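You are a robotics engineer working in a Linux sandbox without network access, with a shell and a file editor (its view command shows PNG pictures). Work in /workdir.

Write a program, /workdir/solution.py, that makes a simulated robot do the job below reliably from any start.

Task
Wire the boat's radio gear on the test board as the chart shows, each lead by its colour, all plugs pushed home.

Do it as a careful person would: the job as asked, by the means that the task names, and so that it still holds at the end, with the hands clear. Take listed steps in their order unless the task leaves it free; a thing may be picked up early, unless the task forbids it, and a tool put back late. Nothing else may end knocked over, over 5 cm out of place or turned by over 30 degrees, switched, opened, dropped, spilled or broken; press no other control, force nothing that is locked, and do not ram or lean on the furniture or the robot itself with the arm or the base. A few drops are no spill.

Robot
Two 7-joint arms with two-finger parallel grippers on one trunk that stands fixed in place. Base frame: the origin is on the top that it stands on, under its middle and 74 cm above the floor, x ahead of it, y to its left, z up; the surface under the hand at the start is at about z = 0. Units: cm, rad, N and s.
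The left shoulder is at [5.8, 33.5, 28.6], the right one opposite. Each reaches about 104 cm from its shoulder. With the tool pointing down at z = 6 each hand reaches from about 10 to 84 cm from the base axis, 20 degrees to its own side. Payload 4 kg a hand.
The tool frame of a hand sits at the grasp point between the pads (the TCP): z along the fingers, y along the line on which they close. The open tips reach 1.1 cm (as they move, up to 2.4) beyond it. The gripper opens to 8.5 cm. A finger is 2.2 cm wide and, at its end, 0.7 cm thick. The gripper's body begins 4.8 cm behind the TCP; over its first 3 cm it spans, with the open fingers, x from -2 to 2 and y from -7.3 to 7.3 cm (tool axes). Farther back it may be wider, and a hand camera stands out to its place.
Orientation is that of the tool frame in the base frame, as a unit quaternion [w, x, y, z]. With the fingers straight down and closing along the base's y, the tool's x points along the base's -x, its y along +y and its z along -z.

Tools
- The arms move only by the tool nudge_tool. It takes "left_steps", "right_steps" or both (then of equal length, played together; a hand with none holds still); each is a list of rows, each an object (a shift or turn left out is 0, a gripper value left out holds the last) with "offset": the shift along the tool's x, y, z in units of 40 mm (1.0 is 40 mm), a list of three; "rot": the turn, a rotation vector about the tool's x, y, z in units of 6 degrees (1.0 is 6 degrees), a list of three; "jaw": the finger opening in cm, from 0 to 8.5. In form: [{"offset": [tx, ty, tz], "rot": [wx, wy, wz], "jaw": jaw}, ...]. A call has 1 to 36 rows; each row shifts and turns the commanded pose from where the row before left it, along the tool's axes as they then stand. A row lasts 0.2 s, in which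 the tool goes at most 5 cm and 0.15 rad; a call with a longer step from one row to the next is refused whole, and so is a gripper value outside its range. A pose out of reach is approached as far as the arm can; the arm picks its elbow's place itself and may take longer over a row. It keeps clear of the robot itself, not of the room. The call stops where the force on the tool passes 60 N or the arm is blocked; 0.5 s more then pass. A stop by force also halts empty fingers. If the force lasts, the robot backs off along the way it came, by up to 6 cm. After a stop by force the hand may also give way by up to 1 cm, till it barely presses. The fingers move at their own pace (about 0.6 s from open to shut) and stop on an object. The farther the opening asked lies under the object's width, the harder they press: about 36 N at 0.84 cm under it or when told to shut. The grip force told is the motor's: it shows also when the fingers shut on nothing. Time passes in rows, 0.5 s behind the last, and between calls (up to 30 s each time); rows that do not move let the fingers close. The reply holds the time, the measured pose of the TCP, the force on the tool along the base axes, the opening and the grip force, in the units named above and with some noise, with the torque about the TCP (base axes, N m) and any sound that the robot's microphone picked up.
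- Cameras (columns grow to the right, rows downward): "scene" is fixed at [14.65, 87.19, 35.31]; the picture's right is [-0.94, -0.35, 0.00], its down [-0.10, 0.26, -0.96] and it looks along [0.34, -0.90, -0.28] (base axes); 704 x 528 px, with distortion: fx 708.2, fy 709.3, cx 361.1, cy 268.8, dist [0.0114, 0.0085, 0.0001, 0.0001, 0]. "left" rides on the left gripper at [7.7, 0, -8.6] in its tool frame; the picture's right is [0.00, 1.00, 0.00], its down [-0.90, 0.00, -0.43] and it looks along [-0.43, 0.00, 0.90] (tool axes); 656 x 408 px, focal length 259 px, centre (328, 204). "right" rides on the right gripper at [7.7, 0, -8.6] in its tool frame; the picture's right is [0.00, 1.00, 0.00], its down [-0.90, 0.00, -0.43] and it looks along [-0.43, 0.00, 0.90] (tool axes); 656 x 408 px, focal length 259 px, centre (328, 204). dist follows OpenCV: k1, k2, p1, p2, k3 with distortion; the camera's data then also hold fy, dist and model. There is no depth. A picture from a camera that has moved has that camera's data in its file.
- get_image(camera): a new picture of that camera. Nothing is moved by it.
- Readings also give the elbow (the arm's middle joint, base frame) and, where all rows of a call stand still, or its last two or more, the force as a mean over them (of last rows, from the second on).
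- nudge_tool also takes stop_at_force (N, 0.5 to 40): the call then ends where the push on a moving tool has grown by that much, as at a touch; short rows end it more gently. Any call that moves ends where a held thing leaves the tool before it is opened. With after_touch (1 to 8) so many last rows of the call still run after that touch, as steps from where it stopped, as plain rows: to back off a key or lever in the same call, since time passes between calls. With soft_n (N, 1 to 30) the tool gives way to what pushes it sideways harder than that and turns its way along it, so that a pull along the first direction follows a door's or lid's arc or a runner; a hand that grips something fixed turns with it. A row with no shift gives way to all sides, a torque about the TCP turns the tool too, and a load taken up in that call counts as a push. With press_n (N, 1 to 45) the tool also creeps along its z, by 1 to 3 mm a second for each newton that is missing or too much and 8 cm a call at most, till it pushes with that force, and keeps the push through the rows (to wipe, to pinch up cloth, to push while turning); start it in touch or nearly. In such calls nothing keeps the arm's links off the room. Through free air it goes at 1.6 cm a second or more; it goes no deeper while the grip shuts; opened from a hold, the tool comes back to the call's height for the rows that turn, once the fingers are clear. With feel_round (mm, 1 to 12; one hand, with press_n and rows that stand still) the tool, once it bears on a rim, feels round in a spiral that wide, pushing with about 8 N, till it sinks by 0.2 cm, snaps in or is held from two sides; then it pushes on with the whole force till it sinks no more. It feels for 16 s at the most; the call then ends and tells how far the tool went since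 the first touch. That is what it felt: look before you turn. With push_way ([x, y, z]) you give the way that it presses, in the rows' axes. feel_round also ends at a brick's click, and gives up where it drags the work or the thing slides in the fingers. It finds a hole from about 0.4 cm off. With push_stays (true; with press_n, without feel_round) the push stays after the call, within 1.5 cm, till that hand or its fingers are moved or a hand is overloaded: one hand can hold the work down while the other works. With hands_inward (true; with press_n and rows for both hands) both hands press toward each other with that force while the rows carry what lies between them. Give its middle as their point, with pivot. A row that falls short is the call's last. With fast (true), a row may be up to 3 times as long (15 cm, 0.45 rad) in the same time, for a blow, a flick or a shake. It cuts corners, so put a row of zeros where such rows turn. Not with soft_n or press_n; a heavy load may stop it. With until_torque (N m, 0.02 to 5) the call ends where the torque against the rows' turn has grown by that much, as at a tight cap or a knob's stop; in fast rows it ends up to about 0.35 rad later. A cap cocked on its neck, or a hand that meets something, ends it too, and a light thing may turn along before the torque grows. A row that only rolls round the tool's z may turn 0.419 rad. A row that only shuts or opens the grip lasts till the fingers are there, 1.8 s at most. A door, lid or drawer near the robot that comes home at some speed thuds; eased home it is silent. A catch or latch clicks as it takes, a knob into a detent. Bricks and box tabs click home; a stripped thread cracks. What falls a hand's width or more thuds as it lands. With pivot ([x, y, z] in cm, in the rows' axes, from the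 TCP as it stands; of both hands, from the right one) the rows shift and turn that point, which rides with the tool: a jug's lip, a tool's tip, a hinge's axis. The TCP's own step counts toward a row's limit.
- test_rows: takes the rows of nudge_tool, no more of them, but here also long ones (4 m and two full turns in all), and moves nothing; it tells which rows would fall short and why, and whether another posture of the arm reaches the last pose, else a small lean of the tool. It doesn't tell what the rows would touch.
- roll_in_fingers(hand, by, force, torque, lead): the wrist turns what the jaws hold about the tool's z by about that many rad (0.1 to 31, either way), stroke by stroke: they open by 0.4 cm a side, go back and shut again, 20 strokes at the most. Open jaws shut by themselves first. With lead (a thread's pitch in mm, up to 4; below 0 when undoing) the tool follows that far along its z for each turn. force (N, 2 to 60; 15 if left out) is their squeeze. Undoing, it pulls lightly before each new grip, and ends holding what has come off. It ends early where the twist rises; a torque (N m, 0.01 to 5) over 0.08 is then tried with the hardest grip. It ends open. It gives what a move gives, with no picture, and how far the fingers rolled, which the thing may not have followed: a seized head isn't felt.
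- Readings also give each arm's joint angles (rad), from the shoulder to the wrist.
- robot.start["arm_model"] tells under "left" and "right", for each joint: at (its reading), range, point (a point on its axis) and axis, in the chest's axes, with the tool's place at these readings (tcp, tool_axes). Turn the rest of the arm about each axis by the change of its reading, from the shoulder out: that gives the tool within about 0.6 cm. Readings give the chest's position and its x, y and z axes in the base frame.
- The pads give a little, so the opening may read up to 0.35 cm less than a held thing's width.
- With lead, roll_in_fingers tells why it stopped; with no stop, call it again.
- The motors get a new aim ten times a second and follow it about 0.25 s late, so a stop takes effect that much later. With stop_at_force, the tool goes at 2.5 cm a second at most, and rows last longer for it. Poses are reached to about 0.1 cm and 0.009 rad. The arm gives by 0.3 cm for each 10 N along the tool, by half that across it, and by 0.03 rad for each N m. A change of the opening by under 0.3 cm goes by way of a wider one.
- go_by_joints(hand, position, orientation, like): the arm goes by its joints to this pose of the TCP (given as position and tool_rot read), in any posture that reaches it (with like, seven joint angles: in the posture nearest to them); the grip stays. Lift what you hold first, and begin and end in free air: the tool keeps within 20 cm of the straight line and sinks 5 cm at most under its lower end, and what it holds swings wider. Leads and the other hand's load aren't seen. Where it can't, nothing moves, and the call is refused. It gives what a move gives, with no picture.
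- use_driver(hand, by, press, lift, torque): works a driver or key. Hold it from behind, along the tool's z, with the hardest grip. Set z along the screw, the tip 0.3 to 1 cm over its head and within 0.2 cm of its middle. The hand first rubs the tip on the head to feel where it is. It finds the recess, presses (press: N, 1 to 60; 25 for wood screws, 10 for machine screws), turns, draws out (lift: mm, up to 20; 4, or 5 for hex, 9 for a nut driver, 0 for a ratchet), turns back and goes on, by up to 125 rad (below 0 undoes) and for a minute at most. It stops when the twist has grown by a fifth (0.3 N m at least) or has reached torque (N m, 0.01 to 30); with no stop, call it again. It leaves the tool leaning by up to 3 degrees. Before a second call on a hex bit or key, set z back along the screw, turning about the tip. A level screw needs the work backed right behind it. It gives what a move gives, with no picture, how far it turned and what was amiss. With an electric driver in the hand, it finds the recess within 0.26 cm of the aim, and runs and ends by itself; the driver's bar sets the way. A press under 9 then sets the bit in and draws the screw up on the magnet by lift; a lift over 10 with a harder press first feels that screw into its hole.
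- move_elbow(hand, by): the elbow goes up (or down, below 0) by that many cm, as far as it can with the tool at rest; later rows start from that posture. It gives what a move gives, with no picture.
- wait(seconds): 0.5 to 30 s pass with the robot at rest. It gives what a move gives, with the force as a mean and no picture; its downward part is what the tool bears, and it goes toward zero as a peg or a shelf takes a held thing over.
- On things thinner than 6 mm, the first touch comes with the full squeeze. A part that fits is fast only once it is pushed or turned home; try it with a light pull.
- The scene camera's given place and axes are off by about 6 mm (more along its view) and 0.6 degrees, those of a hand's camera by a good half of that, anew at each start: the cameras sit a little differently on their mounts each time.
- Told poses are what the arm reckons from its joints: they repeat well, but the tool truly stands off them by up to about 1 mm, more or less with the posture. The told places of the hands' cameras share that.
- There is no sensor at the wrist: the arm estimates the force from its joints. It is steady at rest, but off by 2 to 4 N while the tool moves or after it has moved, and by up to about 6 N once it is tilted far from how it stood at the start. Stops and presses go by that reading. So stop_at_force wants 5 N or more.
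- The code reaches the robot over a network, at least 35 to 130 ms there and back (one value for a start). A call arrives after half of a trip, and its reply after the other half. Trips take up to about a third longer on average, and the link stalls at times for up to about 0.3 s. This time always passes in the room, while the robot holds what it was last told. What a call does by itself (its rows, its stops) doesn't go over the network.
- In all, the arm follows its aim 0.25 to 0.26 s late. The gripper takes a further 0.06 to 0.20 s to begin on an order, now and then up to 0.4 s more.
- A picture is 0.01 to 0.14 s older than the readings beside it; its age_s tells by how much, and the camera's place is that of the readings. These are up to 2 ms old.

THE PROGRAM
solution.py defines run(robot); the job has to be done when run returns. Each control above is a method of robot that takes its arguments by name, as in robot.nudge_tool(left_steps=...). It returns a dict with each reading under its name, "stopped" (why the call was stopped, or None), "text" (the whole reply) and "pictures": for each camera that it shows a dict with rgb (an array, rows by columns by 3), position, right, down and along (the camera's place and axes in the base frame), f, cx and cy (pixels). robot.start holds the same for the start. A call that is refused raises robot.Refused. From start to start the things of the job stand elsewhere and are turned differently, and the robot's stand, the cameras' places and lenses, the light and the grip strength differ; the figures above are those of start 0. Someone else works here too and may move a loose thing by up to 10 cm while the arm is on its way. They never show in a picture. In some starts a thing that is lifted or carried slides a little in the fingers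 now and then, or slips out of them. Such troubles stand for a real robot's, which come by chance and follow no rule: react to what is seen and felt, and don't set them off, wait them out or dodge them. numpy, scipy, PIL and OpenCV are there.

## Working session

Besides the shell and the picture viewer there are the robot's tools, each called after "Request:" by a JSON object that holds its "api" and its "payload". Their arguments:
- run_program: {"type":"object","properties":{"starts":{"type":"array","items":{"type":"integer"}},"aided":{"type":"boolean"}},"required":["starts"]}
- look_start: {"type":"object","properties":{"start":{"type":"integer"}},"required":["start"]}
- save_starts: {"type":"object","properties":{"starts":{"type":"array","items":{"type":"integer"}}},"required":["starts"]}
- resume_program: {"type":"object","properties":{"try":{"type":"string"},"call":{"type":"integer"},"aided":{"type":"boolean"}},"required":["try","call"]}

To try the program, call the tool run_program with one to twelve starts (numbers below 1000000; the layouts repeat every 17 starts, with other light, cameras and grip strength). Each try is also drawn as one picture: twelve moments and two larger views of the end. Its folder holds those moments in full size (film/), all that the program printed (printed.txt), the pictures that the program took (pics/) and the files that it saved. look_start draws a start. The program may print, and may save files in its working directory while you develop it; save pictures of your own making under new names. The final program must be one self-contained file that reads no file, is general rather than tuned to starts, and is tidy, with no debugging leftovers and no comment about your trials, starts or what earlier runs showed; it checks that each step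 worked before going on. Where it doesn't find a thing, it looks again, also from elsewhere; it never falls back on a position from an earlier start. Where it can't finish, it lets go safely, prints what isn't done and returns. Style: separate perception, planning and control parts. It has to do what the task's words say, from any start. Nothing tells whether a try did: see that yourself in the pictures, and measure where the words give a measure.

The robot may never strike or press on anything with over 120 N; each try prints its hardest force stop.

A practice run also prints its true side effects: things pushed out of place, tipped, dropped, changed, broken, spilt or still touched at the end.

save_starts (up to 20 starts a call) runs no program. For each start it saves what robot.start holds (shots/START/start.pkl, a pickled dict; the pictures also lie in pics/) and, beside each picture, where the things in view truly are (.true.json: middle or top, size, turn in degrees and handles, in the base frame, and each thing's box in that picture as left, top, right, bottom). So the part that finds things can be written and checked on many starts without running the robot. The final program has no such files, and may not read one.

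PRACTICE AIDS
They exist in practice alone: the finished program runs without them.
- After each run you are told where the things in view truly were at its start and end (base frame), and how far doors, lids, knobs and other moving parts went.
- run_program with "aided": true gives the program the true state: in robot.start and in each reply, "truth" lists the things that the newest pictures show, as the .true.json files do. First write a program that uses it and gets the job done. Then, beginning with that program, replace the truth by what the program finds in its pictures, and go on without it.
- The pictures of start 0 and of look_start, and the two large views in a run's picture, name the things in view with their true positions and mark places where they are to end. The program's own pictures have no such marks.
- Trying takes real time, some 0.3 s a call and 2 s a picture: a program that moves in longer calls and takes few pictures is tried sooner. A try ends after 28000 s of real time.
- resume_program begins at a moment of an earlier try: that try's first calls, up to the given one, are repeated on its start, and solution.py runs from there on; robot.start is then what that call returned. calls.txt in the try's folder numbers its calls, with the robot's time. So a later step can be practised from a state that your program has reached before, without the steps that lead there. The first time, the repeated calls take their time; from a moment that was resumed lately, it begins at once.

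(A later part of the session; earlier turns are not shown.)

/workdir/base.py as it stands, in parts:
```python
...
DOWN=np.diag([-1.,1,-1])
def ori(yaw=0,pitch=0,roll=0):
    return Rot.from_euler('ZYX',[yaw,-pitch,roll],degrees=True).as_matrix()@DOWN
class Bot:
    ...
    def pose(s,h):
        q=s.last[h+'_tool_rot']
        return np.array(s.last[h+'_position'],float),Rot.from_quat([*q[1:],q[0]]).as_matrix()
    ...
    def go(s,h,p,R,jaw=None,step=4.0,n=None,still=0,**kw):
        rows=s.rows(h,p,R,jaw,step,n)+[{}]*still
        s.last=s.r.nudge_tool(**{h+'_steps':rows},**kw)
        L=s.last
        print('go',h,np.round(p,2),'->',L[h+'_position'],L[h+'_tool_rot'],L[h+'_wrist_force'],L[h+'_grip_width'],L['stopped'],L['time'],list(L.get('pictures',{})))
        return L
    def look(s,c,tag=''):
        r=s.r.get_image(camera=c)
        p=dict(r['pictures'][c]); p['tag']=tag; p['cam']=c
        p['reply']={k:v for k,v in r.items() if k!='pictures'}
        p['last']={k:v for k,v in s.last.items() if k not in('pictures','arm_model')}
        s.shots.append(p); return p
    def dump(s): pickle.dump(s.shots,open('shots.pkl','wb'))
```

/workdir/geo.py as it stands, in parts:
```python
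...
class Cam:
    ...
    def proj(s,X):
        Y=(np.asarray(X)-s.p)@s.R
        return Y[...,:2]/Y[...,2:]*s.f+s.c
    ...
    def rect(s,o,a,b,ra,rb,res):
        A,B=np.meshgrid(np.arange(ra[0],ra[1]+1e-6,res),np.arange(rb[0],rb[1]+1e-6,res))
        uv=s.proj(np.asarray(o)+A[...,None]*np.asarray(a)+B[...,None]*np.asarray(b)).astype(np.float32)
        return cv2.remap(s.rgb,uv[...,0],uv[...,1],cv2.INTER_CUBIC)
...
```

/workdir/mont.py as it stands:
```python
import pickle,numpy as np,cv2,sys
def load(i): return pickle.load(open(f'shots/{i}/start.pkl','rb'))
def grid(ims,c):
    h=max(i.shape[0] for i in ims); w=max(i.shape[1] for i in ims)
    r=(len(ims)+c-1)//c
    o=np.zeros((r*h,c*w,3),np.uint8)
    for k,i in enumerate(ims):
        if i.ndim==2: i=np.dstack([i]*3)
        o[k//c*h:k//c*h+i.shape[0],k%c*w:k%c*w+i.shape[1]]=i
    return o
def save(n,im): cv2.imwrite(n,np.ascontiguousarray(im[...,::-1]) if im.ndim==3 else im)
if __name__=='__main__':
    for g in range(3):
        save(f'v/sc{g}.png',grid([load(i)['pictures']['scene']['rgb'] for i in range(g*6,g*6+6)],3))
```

```bash
cd /workdir; cat > t.py <<'E'
from geo import *
for st in (34,):
    S=pickle.load(open(f'runs/003_start{st}/shots.pkl','rb'))
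    base=None
    for s in S:
        L=s['last']; h=s['cam']
        ex=[l for l in L['text'].split('\n') if not l.startswith(('left_','right_','time','chest'))]
        print(h,L[h+'_position'],L[h+'_joint angles'],L[h+'_elbow'],ex)
E
python3 t.py
```

```text
right [44.07, 1.93, 7.75] [1.012, 0.651, 0.096, 1.906, 0.761, 0.429, 1.524] [19.99, -11.59, 62.01] ["right joints allow a turn about the tool's z of: [6.283, -1.92]"]
right [44.29, 1.52, 7.71] [0.738, 0.599, -0.049, 2.051, 1.054, 0.115, 1.948] [23.91, -17.51, 63.41] ["right joints allow a turn about the tool's z of: [6.283, -1.396]"]
right [45.28, 2.21, 9.47] [0.36, 0.846, -0.663, 1.484, 0.571, 1.018, 2.587] [35.5, -22.59, 56.81] ["right joints allow a turn about the tool's z of: [6.283, -0.698]"]
right [46.57, 2.01, 9.26] [0.363, 0.922, -0.572, 1.285, 0.349, 1.182, 2.218] [37.4, -21.7, 54.3] ["right joints allow a turn about the tool's z of: [6.109, -1.222]"]
right [45.32, 1.77, 9.43] [0.51, 0.766, -0.365, 1.506, 0.314, 0.93, 1.564] [31.6, -19.41, 59.11] ["right joints allow a turn about the tool's z of: [5.585, -2.094]"]
right [44.25, 2.53, 7.67] [0.965, 0.78, -0.061, 1.606, 0.642, 0.89, 1.072] [23.3, -9.0, 58.49] ["right joints allow a turn about the tool's z of: [5.411, -2.269]"]
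right [42.83, 2.02, 7.37] [1.393, 0.737, 0.393, 2.07, 1.433, 0.361, 0.644] [11.6, -5.11, 59.59] ["right joints allow a turn about the tool's z of: [6.283, -2.443]"]
right [43.26, -0.84, 8.56] [0.26, 0.62, -0.468, 2.204, 2.674, 0.18, -0.017] [29.51, -27.4, 63.0] ["right joints allow a turn about the tool's z of: [4.189, -3.491]"]
right [43.3, 4.78, 8.56] [1.564, 1.129, 1.058, 1.351, 2.742, -1.173, -0.733] [7.09, 5.29, 46.12] ["right joints allow a turn about the tool's z of: [2.793, -4.014]"]
right [36.68, 1.98, 15.55] [1.777, 0.641, 1.093, 1.937, 2.651, -0.674, -0.494] [1.6, -7.79, 61.97] ["right joints allow a turn about the tool's z of: [1.222, -3.84]"]
right [44.05, -8.98, 7.71] [1.239, 0.618, 0.663, 2.194, 2.452, -0.127, -0.066] [14.71, -9.8, 62.59] ["right joints allow a turn about the tool's z of: [3.665, -3.665]"]
right [44.24, -9.61, 7.7] [0.429, 0.522, -0.12, 2.262, 2.857, 0.077, 0.384] [25.22, -24.81, 65.09] ["right joints allow a turn about the tool's z of: [4.712, -2.793]"]
right [44.41, -9.29, 8.84] [0.747, 0.628, 0.302, 1.784, 2.882, -0.791, 0.267] [24.61, -16.51, 62.49] ["right joints allow a turn about the tool's z of: [4.014, -2.793]"]
right [47.15, -8.27, 9.88] [0.817, 0.77, 0.555, 1.538, 2.66, -1.127, -0.089] [26.7, -11.9, 58.5] ["right joints allow a turn about the tool's z of: [3.491, -3.316]"]
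right [45.63, -9.35, 9.52] [1.028, 0.709, 0.757, 1.78, 2.539, -0.894, -0.604] [20.89, -9.59, 60.19] ["right joints allow a turn about the tool's z of: [2.967, -4.014]"]
right [44.27, -8.46, 7.66] [1.494, 0.857, 0.998, 1.951, 2.639, -0.576, -0.934] [9.29, -0.98, 55.69] ["right joints allow a turn about the tool's z of: [2.618, -4.363]"]
right [42.77, -8.99, 7.35] [1.442, 0.733, 0.67, 2.384, 2.639, 0.302, -0.492] [10.29, -4.89, 59.6] ["right joints allow a turn about the tool's z of: [3.316, -3.84]"]
right [43.34, -11.83, 8.6] [-0.18, 0.611, -0.621, 2.342, 3.079, 0.166, -0.126] [29.29, -37.9, 63.31] ["right joints allow a turn about the tool's z of: [4.363, -3.142]"]
right [43.28, -6.18, 8.6] [1.587, 1.021, 1.103, 1.735, 2.726, -0.895, -0.548] [6.32, 3.2, 50.1] ["right joints allow a turn about the tool's z of: [3.142, -3.84]"]
right [36.62, -8.92, 15.5] [1.754, 0.473, 1.182, 2.203, 2.691, -0.506, -0.311] [3.28, -13.52, 65.81] ["right joints allow a turn about the tool's z of: [3.491, -3.665]"]
right [39.95, 12.02, 17.96] [1.836, 0.853, 1.18, 1.648, 2.63, -0.78, -0.649] [-1.5, -1.79, 55.79] ["right joints allow a turn about the tool's z of: [0.175, -4.014]"]
right [40.03, 11.97, 18.05] [1.841, 0.857, 1.187, 1.648, 2.635, -0.778, -0.653] [-1.71, -1.7, 55.69] ["right joints allow a turn about the tool's z of: [0.175, -4.014]"]
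right [40.05, 12.0, 17.97] [1.831, 0.855, 1.18, 1.639, 2.634, -0.792, -0.648] [-1.39, -1.69, 55.71] ["right joints allow a turn about the tool's z of: [0.175, -4.014]"]
right [42.04, 10.25, 4.0] [1.023, 1.115, 0.658, 1.08, 2.361, -1.456, -0.353] [26.29, -0.91, 46.7] ["right joints allow a turn about the tool's z of: [2.793, -3.665]"]
right [35.46, 3.2, 4.09] [1.108, 0.953, 0.668, 1.52, 2.379, -1.258, -0.182] [22.01, -2.4, 52.71] ["right joints allow a turn about the tool's z of: [3.142, -3.665]"]
right [35.48, 3.05, 4.04] [1.237, 0.775, 0.552, 1.792, 2.562, -0.742, 0.499] [16.3, -5.2, 58.4] ["right joints allow a turn about the tool's z of: [4.014, -2.967]"]
left [44.1, 13.94, 7.67] [3.061, -0.733, 2.196, 2.299, 1.684, 0.815, 1.002] [33.79, 33.7, 60.21] ["left joints allow a turn about the tool's z of: [1.92, -4.014]"]
left [44.32, 13.6, 7.74] [3.06, -1.311, 1.597, 2.107, 1.6, 1.777, 0.592] [46.51, 35.1, 40.01] ['left hand out of reach, approached as far as the arm can: row 5 (row 5: joint 1 at its end (1 is at the shoulder); short by 0.2 cm and 0.07 rad)', "left joints allow a turn about the tool's z of: [2.443, -3.665]"]
left [45.28, 14.32, 9.5] [2.8, -1.356, 1.443, 1.876, 1.328, 1.625, 0.976] [45.01, 45.71, 38.09] ["left joints allow a turn about the tool's z of: [2.094, -4.538]"]
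left [46.56, 13.91, 9.21] [2.834, -1.417, 1.447, 1.658, 1.23, 1.712, 1.751] [45.89, 44.48, 35.7] ["left joints allow a turn about the tool's z of: [1.396, -5.411]"]
left [45.41, 13.75, 9.43] [2.827, -1.421, 1.381, 1.868, 1.374, 1.707, 2.164] [45.81, 44.8, 35.49] ["left joints allow a turn about the tool's z of: [0.873, -5.76]"]
left [44.21, 14.53, 7.74] [2.656, -1.501, 1.36, 2.354, 1.78, 1.538, 1.885] [43.59, 51.61, 32.21] ["left joints allow a turn about the tool's z of: [1.222, -5.061]"]
left [42.92, 14.15, 7.29] [3.061, -1.363, 1.67, 2.531, 1.995, 1.845, 0.777] [47.01, 34.99, 37.9] ['left hand out of reach, approached as far as the arm can: row 6 (row 6: joint 1, 4 at its end (1 is at the shoulder); short by 0.2 cm and 0.07 rad)', "left joints allow a turn about the tool's z of: [2.269, -3.84]"]
left [43.01, 14.24, 7.31] [3.056, -1.361, 1.663, 2.52, 1.979, 1.838, 0.785] [47.01, 35.31, 37.99] ['left hand out of reach, approached as far as the arm can: row 1 (row 1: joint 1, 4 at its end (1 is at the shoulder); short by 0.7 cm and 0.105 rad)', "left joints allow a turn about the tool's z of: [2.269, -3.84]"]
left [43.29, 16.82, 8.63] [2.382, -1.463, 1.412, 2.424, 1.773, 1.199, 1.47] [37.01, 61.01, 33.8] ["left joints allow a turn about the tool's z of: [1.571, -4.538]"]
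left [36.67, 14.06, 15.55] [2.864, -0.983, 1.389, 2.313, 1.325, 1.459, 1.07] [39.59, 41.51, 52.5] ["left joints allow a turn about the tool's z of: [2.094, -4.538]"]
left [41.66, 8.05, 10.29] [3.06, -1.157, 1.593, 2.192, 1.592, 1.518, 1.023] [44.19, 34.91, 46.12] ['left hand out of reach, approached as far as the arm can: row 3 (row 3: joint 1 at its end (1 is at the shoulder); short by 1.2 cm and 0.0 rad)', "left joints allow a turn about the tool's z of: [1.92, -4.014]"]
left [41.77, 8.12, 10.3] [3.061, -1.155, 1.597, 2.19, 1.593, 1.518, 1.016] [44.2, 34.91, 46.21] ['left hand out of reach, approached as far as the arm can: row 1 (row 1: joint 1 at its end (1 is at the shoulder); short by 1.0 cm and 0.105 rad)', "left joints allow a turn about the tool's z of: [1.92, -4.014]"]
left [45.36, 5.19, 9.48] [3.021, -1.281, 1.576, 1.707, 1.279, 1.525, 0.953] [46.0, 36.69, 41.2] ["left joints allow a turn about the tool's z of: [2.094, -4.189]"]
left [46.54, 4.99, 9.35] [3.039, -1.386, 1.51, 1.506, 1.218, 1.663, 1.709] [47.08, 36.08, 36.9] ["left joints allow a turn about the tool's z of: [1.396, -4.887]"]
left [45.38, 4.79, 9.4] [3.046, -1.381, 1.463, 1.7, 1.367, 1.656, 2.131] [47.1, 35.91, 37.2] ["left joints allow a turn about the tool's z of: [0.873, -5.236]"]
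left [44.18, 5.53, 7.7] [2.902, -1.412, 1.475, 2.227, 1.817, 1.47, 1.728] [46.5, 41.69, 35.79] ["left joints allow a turn about the tool's z of: [1.396, -4.887]"]
left [43.62, 5.33, 7.49] [3.063, -1.314, 1.628, 2.311, 1.939, 1.559, 1.218] [46.5, 35.0, 39.9] ['left hand out of reach, approached as far as the arm can: row 4 (row 4: joint 1 at its end (1 is at the shoulder); short by 0.3 cm and 0.105 rad)', "left joints allow a turn about the tool's z of: [1.745, -4.189]"]
left [43.64, 5.33, 7.52] [3.061, -1.314, 1.627, 2.311, 1.937, 1.559, 1.22] [46.5, 35.0, 39.9] ['left hand out of reach, approached as far as the arm can: row 1 (row 1: joint 1 at its end (1 is at the shoulder); short by 0.6 cm and 0.105 rad)', "left joints allow a turn about the tool's z of: [1.745, -4.189]"]
left [43.23, 7.84, 8.63] [2.679, -1.471, 1.426, 2.346, 1.854, 1.29, 1.267] [43.89, 50.69, 33.39] ["left joints allow a turn about the tool's z of: [3.142, -4.538]"]
left [37.69, 5.5, 14.47] [3.061, -0.951, 1.578, 2.18, 1.405, 1.33, 1.044] [39.92, 34.5, 53.5] ['left hand out of reach, approached as far as the arm can: row 4 (row 4: joint 1 at its end (1 is at the shoulder); short by 1.6 cm and 0.07 rad)', "left joints allow a turn about the tool's z of: [1.92, -4.014]"]
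left [40.03, 12.02, 17.97] [2.925, -0.822, 1.515, 2.304, 1.433, 1.374, 1.019] [35.91, 38.39, 57.71] ["left joints allow a turn about the tool's z of: [2.094, -4.189]"]
left [40.02, 12.02, 17.97] [2.925, -0.822, 1.515, 2.306, 1.433, 1.374, 1.019] [35.91, 38.39, 57.71] ["left joints allow a turn about the tool's z of: [2.094, -4.189]"]
left [40.03, 12.02, 17.97] [2.925, -0.822, 1.515, 2.306, 1.433, 1.374, 1.019] [35.91, 38.39, 57.71] ["left joints allow a turn about the tool's z of: [2.094, -4.189]"]
left [41.87, 10.17, 4.06] [2.918, -1.393, 1.698, 1.62, 1.052, 1.51, 1.794] [46.6, 40.91, 36.73] ["left joints allow a turn about the tool's z of: [1.396, -5.236]"]
left [36.12, 3.81, 3.94] [3.061, -1.421, 1.656, 1.686, 1.08, 1.471, 1.585] [47.52, 35.09, 35.49] ['left hand out of reach, approached as far as the arm can: row 3 (row 3: joint 1 at its end (1 is at the shoulder); short by 0.9 cm and 0.0 rad)', "left joints allow a turn about the tool's z of: [1.396, -4.538]"]
left [35.91, 3.47, 3.95] [3.06, -1.314, 1.682, 1.902, 1.246, 1.318, 0.826] [46.5, 35.1, 39.81] ['left hand out of reach, approached as far as the arm can: row 6 (row 6: joint 1 at its end (1 is at the shoulder); short by 0.3 cm and 0.105 rad)', "left joints allow a turn about the tool's z of: [2.269, -3.84]"]
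```

View /workdir/runs/003_start34/film.png

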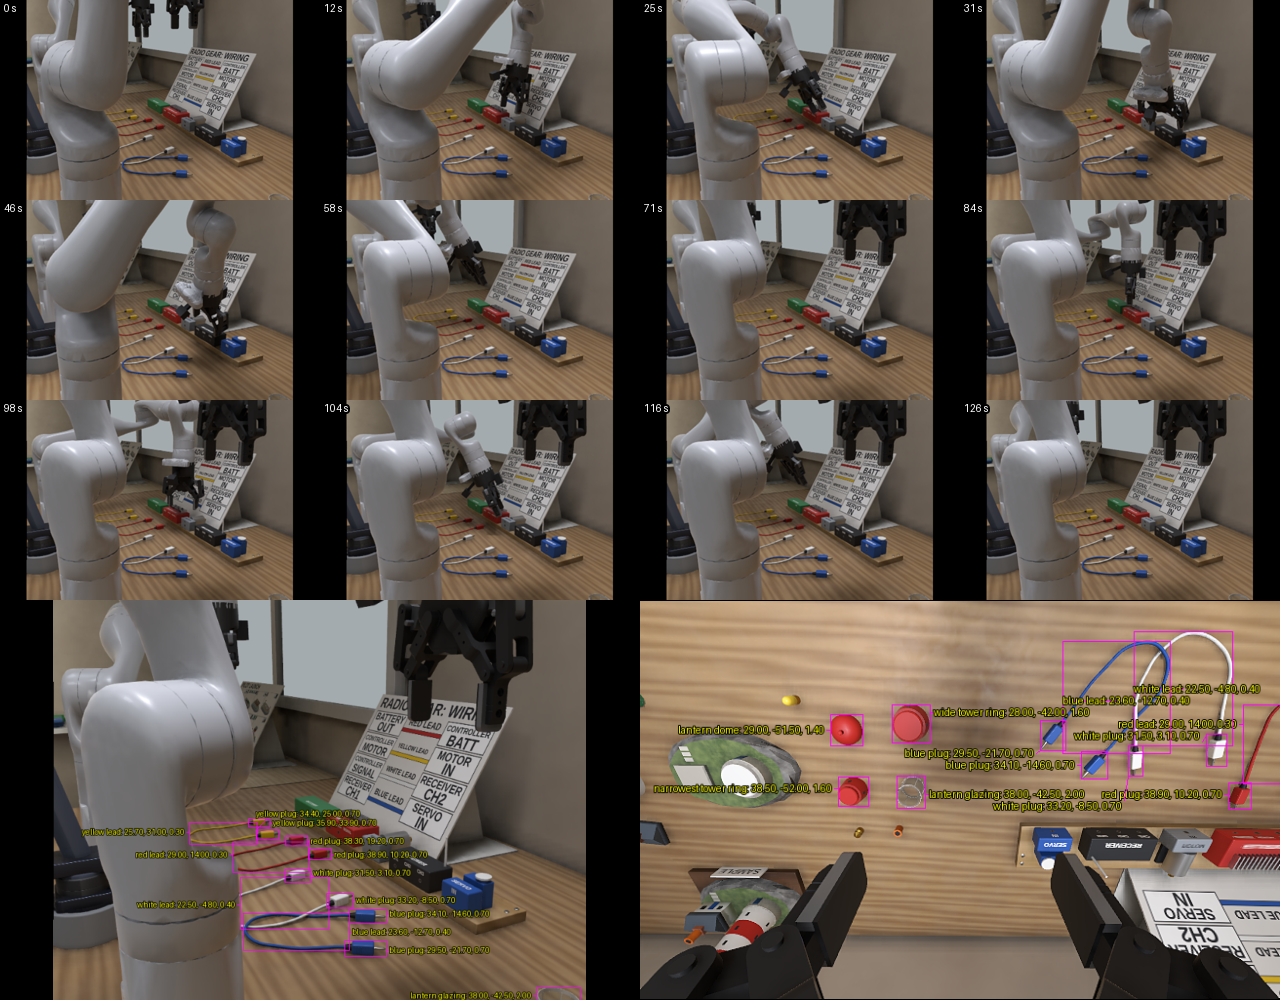

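```bash
cd /workdir; cat > cal.py <<'E'
from geo import *
from scipy import ndimage as ndi
OFF=np.array([23,15,11.5,8,0,-7.7,-11,-14.3,-21.9]); RAD=np.array([.3,.3,.3,.2,.3,.2,.2,.2,.2])
def ring(cam,X,r,search=0.6,grey=False):
    res=0.02; h=r+0.22
    im=cam.rect(X,[0,-1,0],[0,0,-1],(-h-search,h+search),(-h-search,h+search),res).astype(np.float32)
    g=im[...,1] if True else im.min(2)
    g=im.min(2)
    a=np.arange(-h,h+1e-6,res); d=np.hypot(*np.meshgrid(a,a))
    best=None
    for bg in (0.1,0.5,1.0):
        t=np.where(d<r,0,np.where(d<r+0.1,1,bg)).astype(np.float32)
        t=cv2.GaussianBlur(t,(0,0),2.2)
        m=cv2.matchTemplate(g,t,cv2.TM_CCOEFF_NORMED)
        _,v,_,(x,y)=cv2.minMaxLoc(m)
        if 0<x<m.shape[1]-1 and 0<y<m.shape[0]-1 and (best is None or v>best[0]):
            dx=0.5*(m[y,x-1]-m[y,x+1])/(m[y,x-1]-2*v+m[y,x+1]); dy=0.5*(m[y-1,x]-m[y+1,x])/(m[y-1,x]-2*v+m[y+1,x])
            best=(v,cam.proj(X+np.array([0,-((x+dx)*res-search),-((y+dy)*res-search)])))
    return best
if __name__=='__main__':
  M={}
  for st in (0,17,34):
    S=pickle.load(open(f'runs/003_start{st}/shots.pkl','rb'))
    for h in ('right','left'):
        V=[s for s in S if s['cam']==h and s['tag']=='cal']
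        X0=np.array([[45,2.2+o,2.7] for o in OFF]); m=np.zeros(7)
        for it in range(2):
            obs=[]
            for i,s in enumerate(V):
                c=Cam(s,m)
                for j in range(9):
                    uv=c.proj(X0[j]); d=X0[j]-c.p
                    if not(20<uv[0]<636 and 15<uv[1]<245) or d[0]/np.linalg.norm(d)<0.25 or np.linalg.norm(d)>28: continue
                    r=ring(c,X0[j],RAD[j],0.9 if it==0 else 0.3)
                    if r and r[0]>0.8: obs.append((i,j,r[1]))
            I=np.array([o[0] for o in obs]);J=np.array([o[1] for o in obs]);U=np.array([o[2] for o in obs])
            def f(x,full=True):
                C=[Cam(s,x[:7]) for s in V]; X=x[7:].reshape(9,3)
                e=np.concatenate([C[i].proj(X[J[I==i]])-U[I==i] for i in range(len(V))]).ravel()
                return np.r_[e,(X-X0).ravel()*0.01,x[6]*(1000 if FIX else 0)] if full else e
            for FIX in ((1,) if it==0 else (0,1)):
                r=least_squares(f,np.r_[m,X0.ravel()],loss='soft_l1',f_scale=0.3)
                if it: print(st,h,len(obs),'med',np.median(abs(f(r.x,False))).round(3),'t',r.x[:3],'deg',np.degrees(r.x[3:6]),'f',r.x[6].round(4))
            m=r.x[:7];X0=r.x[7:].reshape(9,3)
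        print(X0.T-[[0],[X0[4,1]],[0]],X0[4,1]); M[st,h]=m
        e=f(r.x,False).reshape(-1,2)
        if st==0: print(np.array([e[I==i].mean(0) for i in range(len(V)) if (I==i).any()]).T.round(1))
  pickle.dump(M,open('M.pkl','wb'))
E
python3 cal.py; python3 -c "
from mont import *
for i in range(20): d=load(i); print(d['left_joint angles'],d['right_joint angles'])"
```

```text
0 right 82 med 0.117 t [-0.166 -0.21  -0.592] deg [ 0.007 -0.045 -0.269] f -0.0029
0 right 82 med 0.122 t [-0.166 -0.208 -0.626] deg [ 0.011 -0.045 -0.269] f -0.0001
[[ 45.     44.356  44.372  44.395  44.4    44.417  44.424  44.429  44.432]
 [ 23.193  14.96   11.491   8.      0.     -7.695 -10.992 -14.293 -21.792]
 [  2.7     3.003   2.986   2.98    2.988   2.99    2.991   2.995   2.998]] 2.007172960012143
[[-0.   0.1  0.2  0.2  0.2  0.1 -0.2  0.1 -0.3  0.   0.1 -0.  -0.1  0.1 -0.3 -0.1  0.   0.3 -0.1]
 [-0.2  0.   0.1  0.3 -0.2  0.2 -0.2  0.3 -0.1 -0.1  0.   0.1 -0.1  0.  -0.1  0.1  0.1 -0.  -0. ]]
0 left 67 med 0.157 t [ 0.243  0.004 -0.16 ] deg [-0.288  0.191 -0.192] f -0.0004
0 left 67 med 0.159 t [ 0.243  0.004 -0.164] deg [-0.287  0.193 -0.192] f -0.0
[[ 44.371  44.363  44.356  44.357  44.351  44.351  45.     45.     45.   ]
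 [ 23.046  15.017  11.503   7.997   0.     -7.689 -10.731 -14.031 -21.631]
 [  2.98    2.996   3.012   3.027   3.055   3.084   2.7     2.7     2.7  ]] 1.9314175995460567
[[-0.  -0.1 -0.   0.2 -0.2  0.3 -0.1 -0.  -0.1  0.1 -0.1  0.  -0.3 -0.  -0.1  0.2  0.2 -0. ]
 [ 0.2  0.3  0.2  0.1 -0.2  0.   0.  -0.7  0.   0.2 -0.3 -0.1 -0.1  0.  -0.2  0.6 -0.3 -0.1]]
17 right 75 med 0.265 t [ 0.056 -0.124 -0.415] deg [0.155 0.269 0.331] f 0.0112
17 right 75 med 0.29 t [ 0.04  -0.122 -0.272] deg [0.146 0.314 0.326] f 0.0001
[[ 45.     44.44   44.466  44.467  44.461  44.435  44.43   44.428  44.341]
 [ 23.208  15.017  11.55    8.022   0.     -7.732 -11.047 -14.36  -21.851]
 [  2.7     3.037   2.999   3.017   2.987   2.967   2.951   2.936   2.961]] 1.9919289378493503
17 left 78 med 0.183 t [-0.022 -0.318  0.11 ] deg [ 0.285 -0.183  0.035] f -0.002
17 left 78 med 0.167 t [-0.026 -0.319  0.088] deg [ 0.28  -0.174  0.035] f -0.0
[[ 44.548  44.551  44.55   44.566  44.576  44.573  44.575  44.572  45.   ]
 [ 22.967  14.975  11.483   7.989   0.     -7.656 -10.931 -14.196 -21.847]
 [  3.011   3.035   3.041   3.045   3.063   3.107   3.119   3.133   2.7  ]] 2.1473430510817484
34 right 64 med 0.102 t [-0.034 -0.424  0.64 ] deg [-0.298  0.232 -0.364] f 0.0003
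34 right 64 med 0.099 t [-0.034 -0.425  0.643] deg [-0.298  0.233 -0.365] f 0.0
[[ 45.     44.564  44.501  44.504  44.514  44.516  44.512  44.506  44.486]
 [ 23.182  15.066  11.49    7.996   0.     -7.705 -11.007 -14.313 -21.817]
 [  2.7     2.975   2.996   2.988   2.971   2.963   2.961   2.959   2.959]] 2.018075644465634
34 left 81 med 0.108 t [-0.441  0.306  0.455] deg [ 0.231 -0.038 -0.154] f -0.0017
34 left 81 med 0.112 t [-0.444  0.308  0.438] deg [ 0.236 -0.026 -0.155] f -0.0001
[[ 44.489  44.475  44.492  44.504  44.515  44.514  44.539  45.     45.   ]
 [ 23.019  15.006  11.511   8.007   0.     -7.69  -11.016 -14.129 -21.729]
 [  2.984   2.999   2.991   2.987   2.979   2.992   2.977   2.7     2.7  ]] 2.0289079383336777
[-0.483, 0.208, -0.956, 1.585, 0.171, 1.436, 2.656] [0.426, 0.44, -0.26, 1.391, 0.113, 1.325, 2.452]
[-0.468, 0.178, -0.902, 1.557, 0.14, 1.473, 2.7] [0.499, 0.415, -0.171, 1.147, 0.068, 1.585, 2.487]
[0.216, 0.335, -0.408, 1.393, 0.131, 1.44, 2.52] [-0.695, 0.564, -1.344, 1.536, 0.552, 1.478, 2.477]
[1.801, -0.335, 1.257, 1.689, 0.319, 1.56, 2.576] [0.599, 0.258, -0.166, 1.424, 0.04, 1.463, 2.379]
[2.061, -0.716, 1.326, 1.705, 0.693, 1.625, 2.379] [0.094, 0.36, -0.59, 1.401, 0.199, 1.442, 2.463]
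[0.11, 0.175, 0.48, 1.457, -0.08, 1.529, -2.773] [0.888, 0.387, 0.086, 1.325, -0.033, 1.431, 2.337]
[0.024, 0.234, -0.468, 1.545, 0.106, 1.386, 2.641] [0.005, 0.302, -0.621, 1.381, 0.175, 1.513, 2.527]
[-0.864, 0.677, -1.609, 1.604, 0.677, 1.567, 2.381] [0.37, 0.18, -0.337, 1.539, 0.059, 1.433, 2.431]
[-0.805, 0.581, -1.71, 1.669, 0.574, 1.566, 2.206] [0.178, 0.408, -0.529, 1.454, 0.206, 1.335, 2.424]
[0.148, 0.291, -0.419, 1.457, 0.119, 1.419, 2.571] [-0.487, 0.524, -1.119, 1.459, 0.471, 1.449, 2.506]
[-0.642, 0.548, -1.302, 1.489, 0.531, 1.504, 2.485] [-0.129, 0.346, -0.775, 1.559, 0.246, 1.339, 2.468]
[0.529, 0.628, 1.089, 1.388, -0.555, 1.449, -2.597] [0.679, 0.311, -0.101, 1.513, 0.031, 1.319, 2.36]
[-0.009, 0.386, -0.747, 1.405, 0.26, 1.449, 2.41] [-0.754, 0.517, -1.391, 1.445, 0.51, 1.59, 2.545]
[0.372, 0.194, -0.353, 1.513, 0.066, 1.449, 2.416] [-0.782, 0.564, -1.388, 1.599, 0.557, 1.449, 2.494]
[1.031, 0.333, 1.407, 1.534, -0.328, 1.55, -2.768] [0.319, 0.403, -0.386, 1.302, 0.15, 1.463, 2.449]
[0.52, 0.426, 0.944, 1.377, -0.342, 1.508, -2.744] [0.356, 0.382, -0.318, 1.251, 0.117, 1.525, 2.485]
[-1.682, -0.342, -1.356, 1.627, -0.335, 1.587, -2.808] [0.429, 0.449, -0.264, 1.393, 0.117, 1.314, 2.445]
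[-0.833, 0.557, -1.443, 1.573, 0.553, 1.503, 2.51] [0.747, 0.269, 0.016, 1.395, -0.003, 1.478, 2.409]
[-0.607, 0.471, -1.194, 1.421, 0.436, 1.538, 2.583] [0.103, 0.387, -0.604, 1.435, 0.22, 1.388, 2.429]
[0.267, 0.187, -0.468, 1.491, 0.084, 1.482, 2.407] [-0.702, 0.564, -1.346, 1.538, 0.548, 1.478, 2.478]
```

```bash
cd /workdir; cat > t.py <<'E'
from geo import *
M=pickle.load(open('M.pkl','rb'))
ims=[]
def gridlines(im,res,step=0.5):
    im=im.copy(); n=int(round(step/res))
    for k in range(0,im.shape[1],n): im[::4,k]=(0,255,255) if (k//n)%2==0 else (0,128,128)
    for k in range(0,im.shape[0],n): im[k,::4]=(0,255,255) if (k//n)%2==1 else (0,128,128)
    return im
for st,h in((0,'right'),(34,'right'),(34,'left')):
    S=pickle.load(open(f'runs/003_start{st}/shots.pkl','rb'))
    V=[s for s in S if s['cam']==h and s['tag']=='plug']
    for s,(x,y,a) in zip(V,[(38.9,10.2,4),(31.5,3.1,12)]):
        c=Cam(s,M[st,h]); a=np.radians(a)
        for z in(1.3,0.7):
            ims.append(gridlines(c.rect([x,y,z],[np.cos(a),np.sin(a),0],[np.sin(a),-np.cos(a),0],(-3,3),(-1.5,1.5),0.0125),0.0125))
ims2=[]
for st,h in((0,'right'),(34,'left')):
    S=pickle.load(open(f'runs/003_start{st}/shots.pkl','rb'))
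    for s in S:
        if s['cam']==h and s['tag'].startswith('jaw'): ims2.append(s['rgb'][::-1,::-1][:220,:640])
a=grid(ims,4);b=grid(ims2,3)
save('v/h.png',np.vstack([a[:,:1920],b]))
E
python3 t.py
```

```text
(no output)
```

View /workdir/v/h.png

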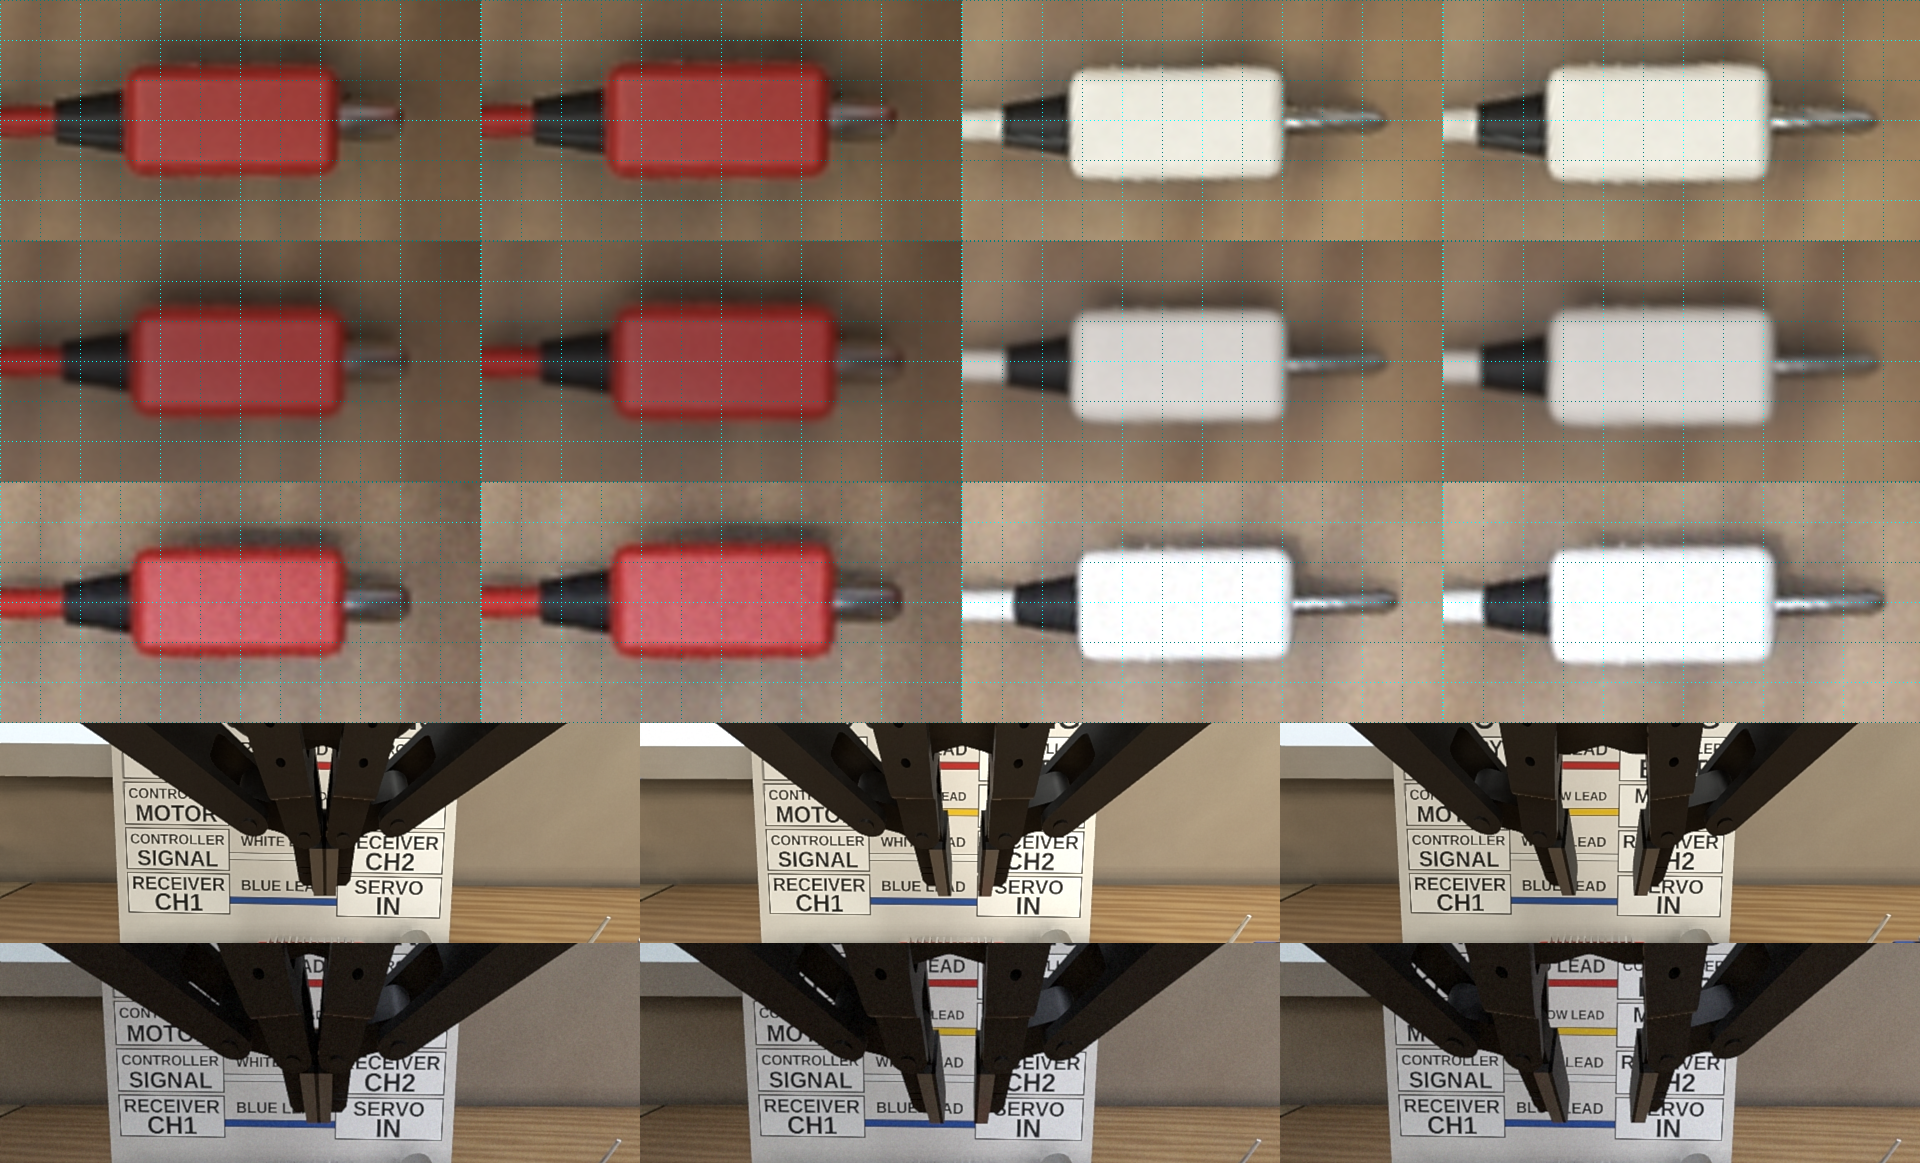

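```bash
cd /workdir; python3 - <<'E'
s=open('base.py').read()
s=s.replace("print('go',h,np.round(p,2),'->',L[h+'_position'],L[h+'_tool_rot'],L[h+'_wrist_force'],L[h+'_grip_width'],L['stopped'],L['time'],list(L.get('pictures',{})))",
"log(L['time'],h[0],np.round(p,2),'->',L[h+'_position'],np.degrees(Rot.from_matrix(s.pose(h)[1]@DOWN).as_rotvec()).round(1),'F',L[h+'_wrist_force'],'M',L[h+'_moment'],L[h+'_grip_width'],L[h+'_grasp_force'],L['stopped'] or '',*[l for l in L['text'].split('\\n') if not l.startswith(('left_','right_','time','chest')) and 'allow a turn' not in l])")
s=s.replace("DOWN=np","LOG=open('log.txt','w')\ndef log(*a): print(*a,file=LOG,flush=True)\nDOWN=np")
open('base.py','w').write(s)
E
cat base.py > solution.py; cat >> solution.py <<'E'
def run(robot):
    b=Bot(robot)
    def plugs(h,col,y):
        b.go(h,[30,y,26],ori(0,-10)); p=b.look(h,'over')
        return sorted([t for t in p['reply']['truth'] if t['name']==col+' plug' and t['centre'][2]<2.5],key=lambda t:t['centre'][1])
    def do(h,t,sy,dy=0,dz=0,mode='step'):
        log('PLUG',t,sy,dy,dz,mode)
        jack=t['size'][2]>4.8; pin=1.4 if jack else 0.95
        yaw=t['yaw']+90; a=np.array([np.cos(np.radians(yaw)),np.sin(np.radians(yaw)),0])
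        g=np.array(t['centre'])-a*(0.3+0.2*jack); g[2]=2.5
        b.go(h,g+[0,0,4],ori(yaw),jaw=3); b.look(h,'pre')
        b.go(h,g,ori(yaw),still=2,step=1.5); b.look(h,'at')
        b.go(h,g,ori(yaw),jaw=0,still=3); b.look(h,'shut')
        b.go(h,g+[0,0,4],ori(yaw),step=1.5)
        s=np.array([44.5-1.6,sy+dy,4.8+dz])
        b.go(h,s+[-pin-1.5,0,1.7],ori(),step=2);
        b.go(h,s+[-pin-1.0,0,0],ori(),still=2); b.look(h,'front')
        b.go(h,s+[-pin-0.3,0,0],ori(),still=2); b.look(h,'front')
        if mode=='step':
            for d in np.arange(-pin-0.1,0.7,0.2):
                L=b.go(h,s+[d,0,0],ori(),still=2)
                if L[h+'_wrist_force'][0]<-28: break
        else:
            b.go(h,s+[-pin-0.3,0,0],ori(),still=3,press_n=25,feel_round=4,push_way=[-1,0,0])
        b.look(h,'in'); b.look('scene')
        p,R=b.pose(h)
        b.go(h,p,R,still=2)
        b.go(h,p,R,jaw=2.6,still=3)
        b.go(h,p+[0,0,6],R,step=2); b.look(h,'after')
        b.go(h,p+[5,0,5],ori(0,-15),step=2); b.look(h,'after')
    b.go('right',[35,-38,30],ori())
    do('left',plugs('left','red',15)[-1],25)
    do('left',plugs('left','red',15)[0],17,dy=0.12)
    do('left',plugs('left','yellow',15)[-1],13.5,dz=0.2)
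    do('left',plugs('left','yellow',15)[0],2,dy=0.3,mode='feel')
    do('left',plugs('left','white',5)[-1],10)
    b.go('left',[35,38,30],ori())
    do('right',plugs('right','white',-5)[0],-9,dy=0.1)
    do('right',plugs('right','blue',-10)[-1],-5.7,dz=0.17)
    do('right',plugs('right','blue',-10)[0],-19.8,dz=0.25,mode='feel')
    plugs('right','blue',0)
    b.dump()
E
```

```text
(no output)
```

Request:
{"api": "run_program", "payload": {"starts": [0], "aided": true}}

```text
start 0: the program ran to its end; ended at 259 s after 238 calls; force stops 1, the hardest at 60 N; side effects: none; picture: runs/004_start0/film.png
truly, at the start (base frame, cm): red lead middle [29.0, 14.0, 0.3]; red plug middle [38.2, 19.2, 0.7], turned -86.0 degrees; red plug middle [38.9, 10.2, 0.7], turned -86.0 degrees; yellow lead middle [25.7, 31.0, 0.3]; yellow plug middle [35.9, 33.9, 0.7], turned -99.0 degrees; yellow plug middle [34.4, 25.0, 0.7], turned -99.0 degrees; white lead middle [22.5, -4.8, 0.4]; white plug middle [31.5, 3.1, 0.7], turned -78.0 degrees; white plug middle [33.2, -8.4, 0.7], turned -75.0 degrees; blue lead middle [23.6, -12.7, 0.4]; blue plug middle [34.1, -14.6, 0.7], turned -123.0 degrees; blue plug middle [29.6, -21.6, 0.7], turned -123.0 degrees; wiring chart middle [63.7, 17.3, 13.3], turned -91.0 degrees
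truly, at the end (base frame, cm): red lead middle [33.6, 20.8, 1.9]; red plug middle [43.2, 25.0, 3.0], turned -90.0 degrees; red plug middle [43.2, 17.0, 3.0], turned -90.0 degrees; yellow lead middle [31.0, 17.1, 3.2]; yellow plug middle [43.2, 13.5, 3.0], turned -90.0 degrees; yellow plug middle [33.1, 26.4, 0.7], turned 118.0 degrees; white lead middle [33.9, 0.9, 1.4]; white plug middle [43.4, 10.0, 3.0], turned -90.0 degrees; white plug middle [42.3, -8.7, 2.7], turned -95.0 degrees; blue lead middle [34.4, -10.6, 2.1]; blue plug middle [43.4, -5.7, 3.0], turned -90.0 degrees; blue plug middle [43.4, -19.8, 3.0], turned -91.0 degrees; wiring chart middle [63.7, 17.3, 13.3], turned -91.0 degrees
```

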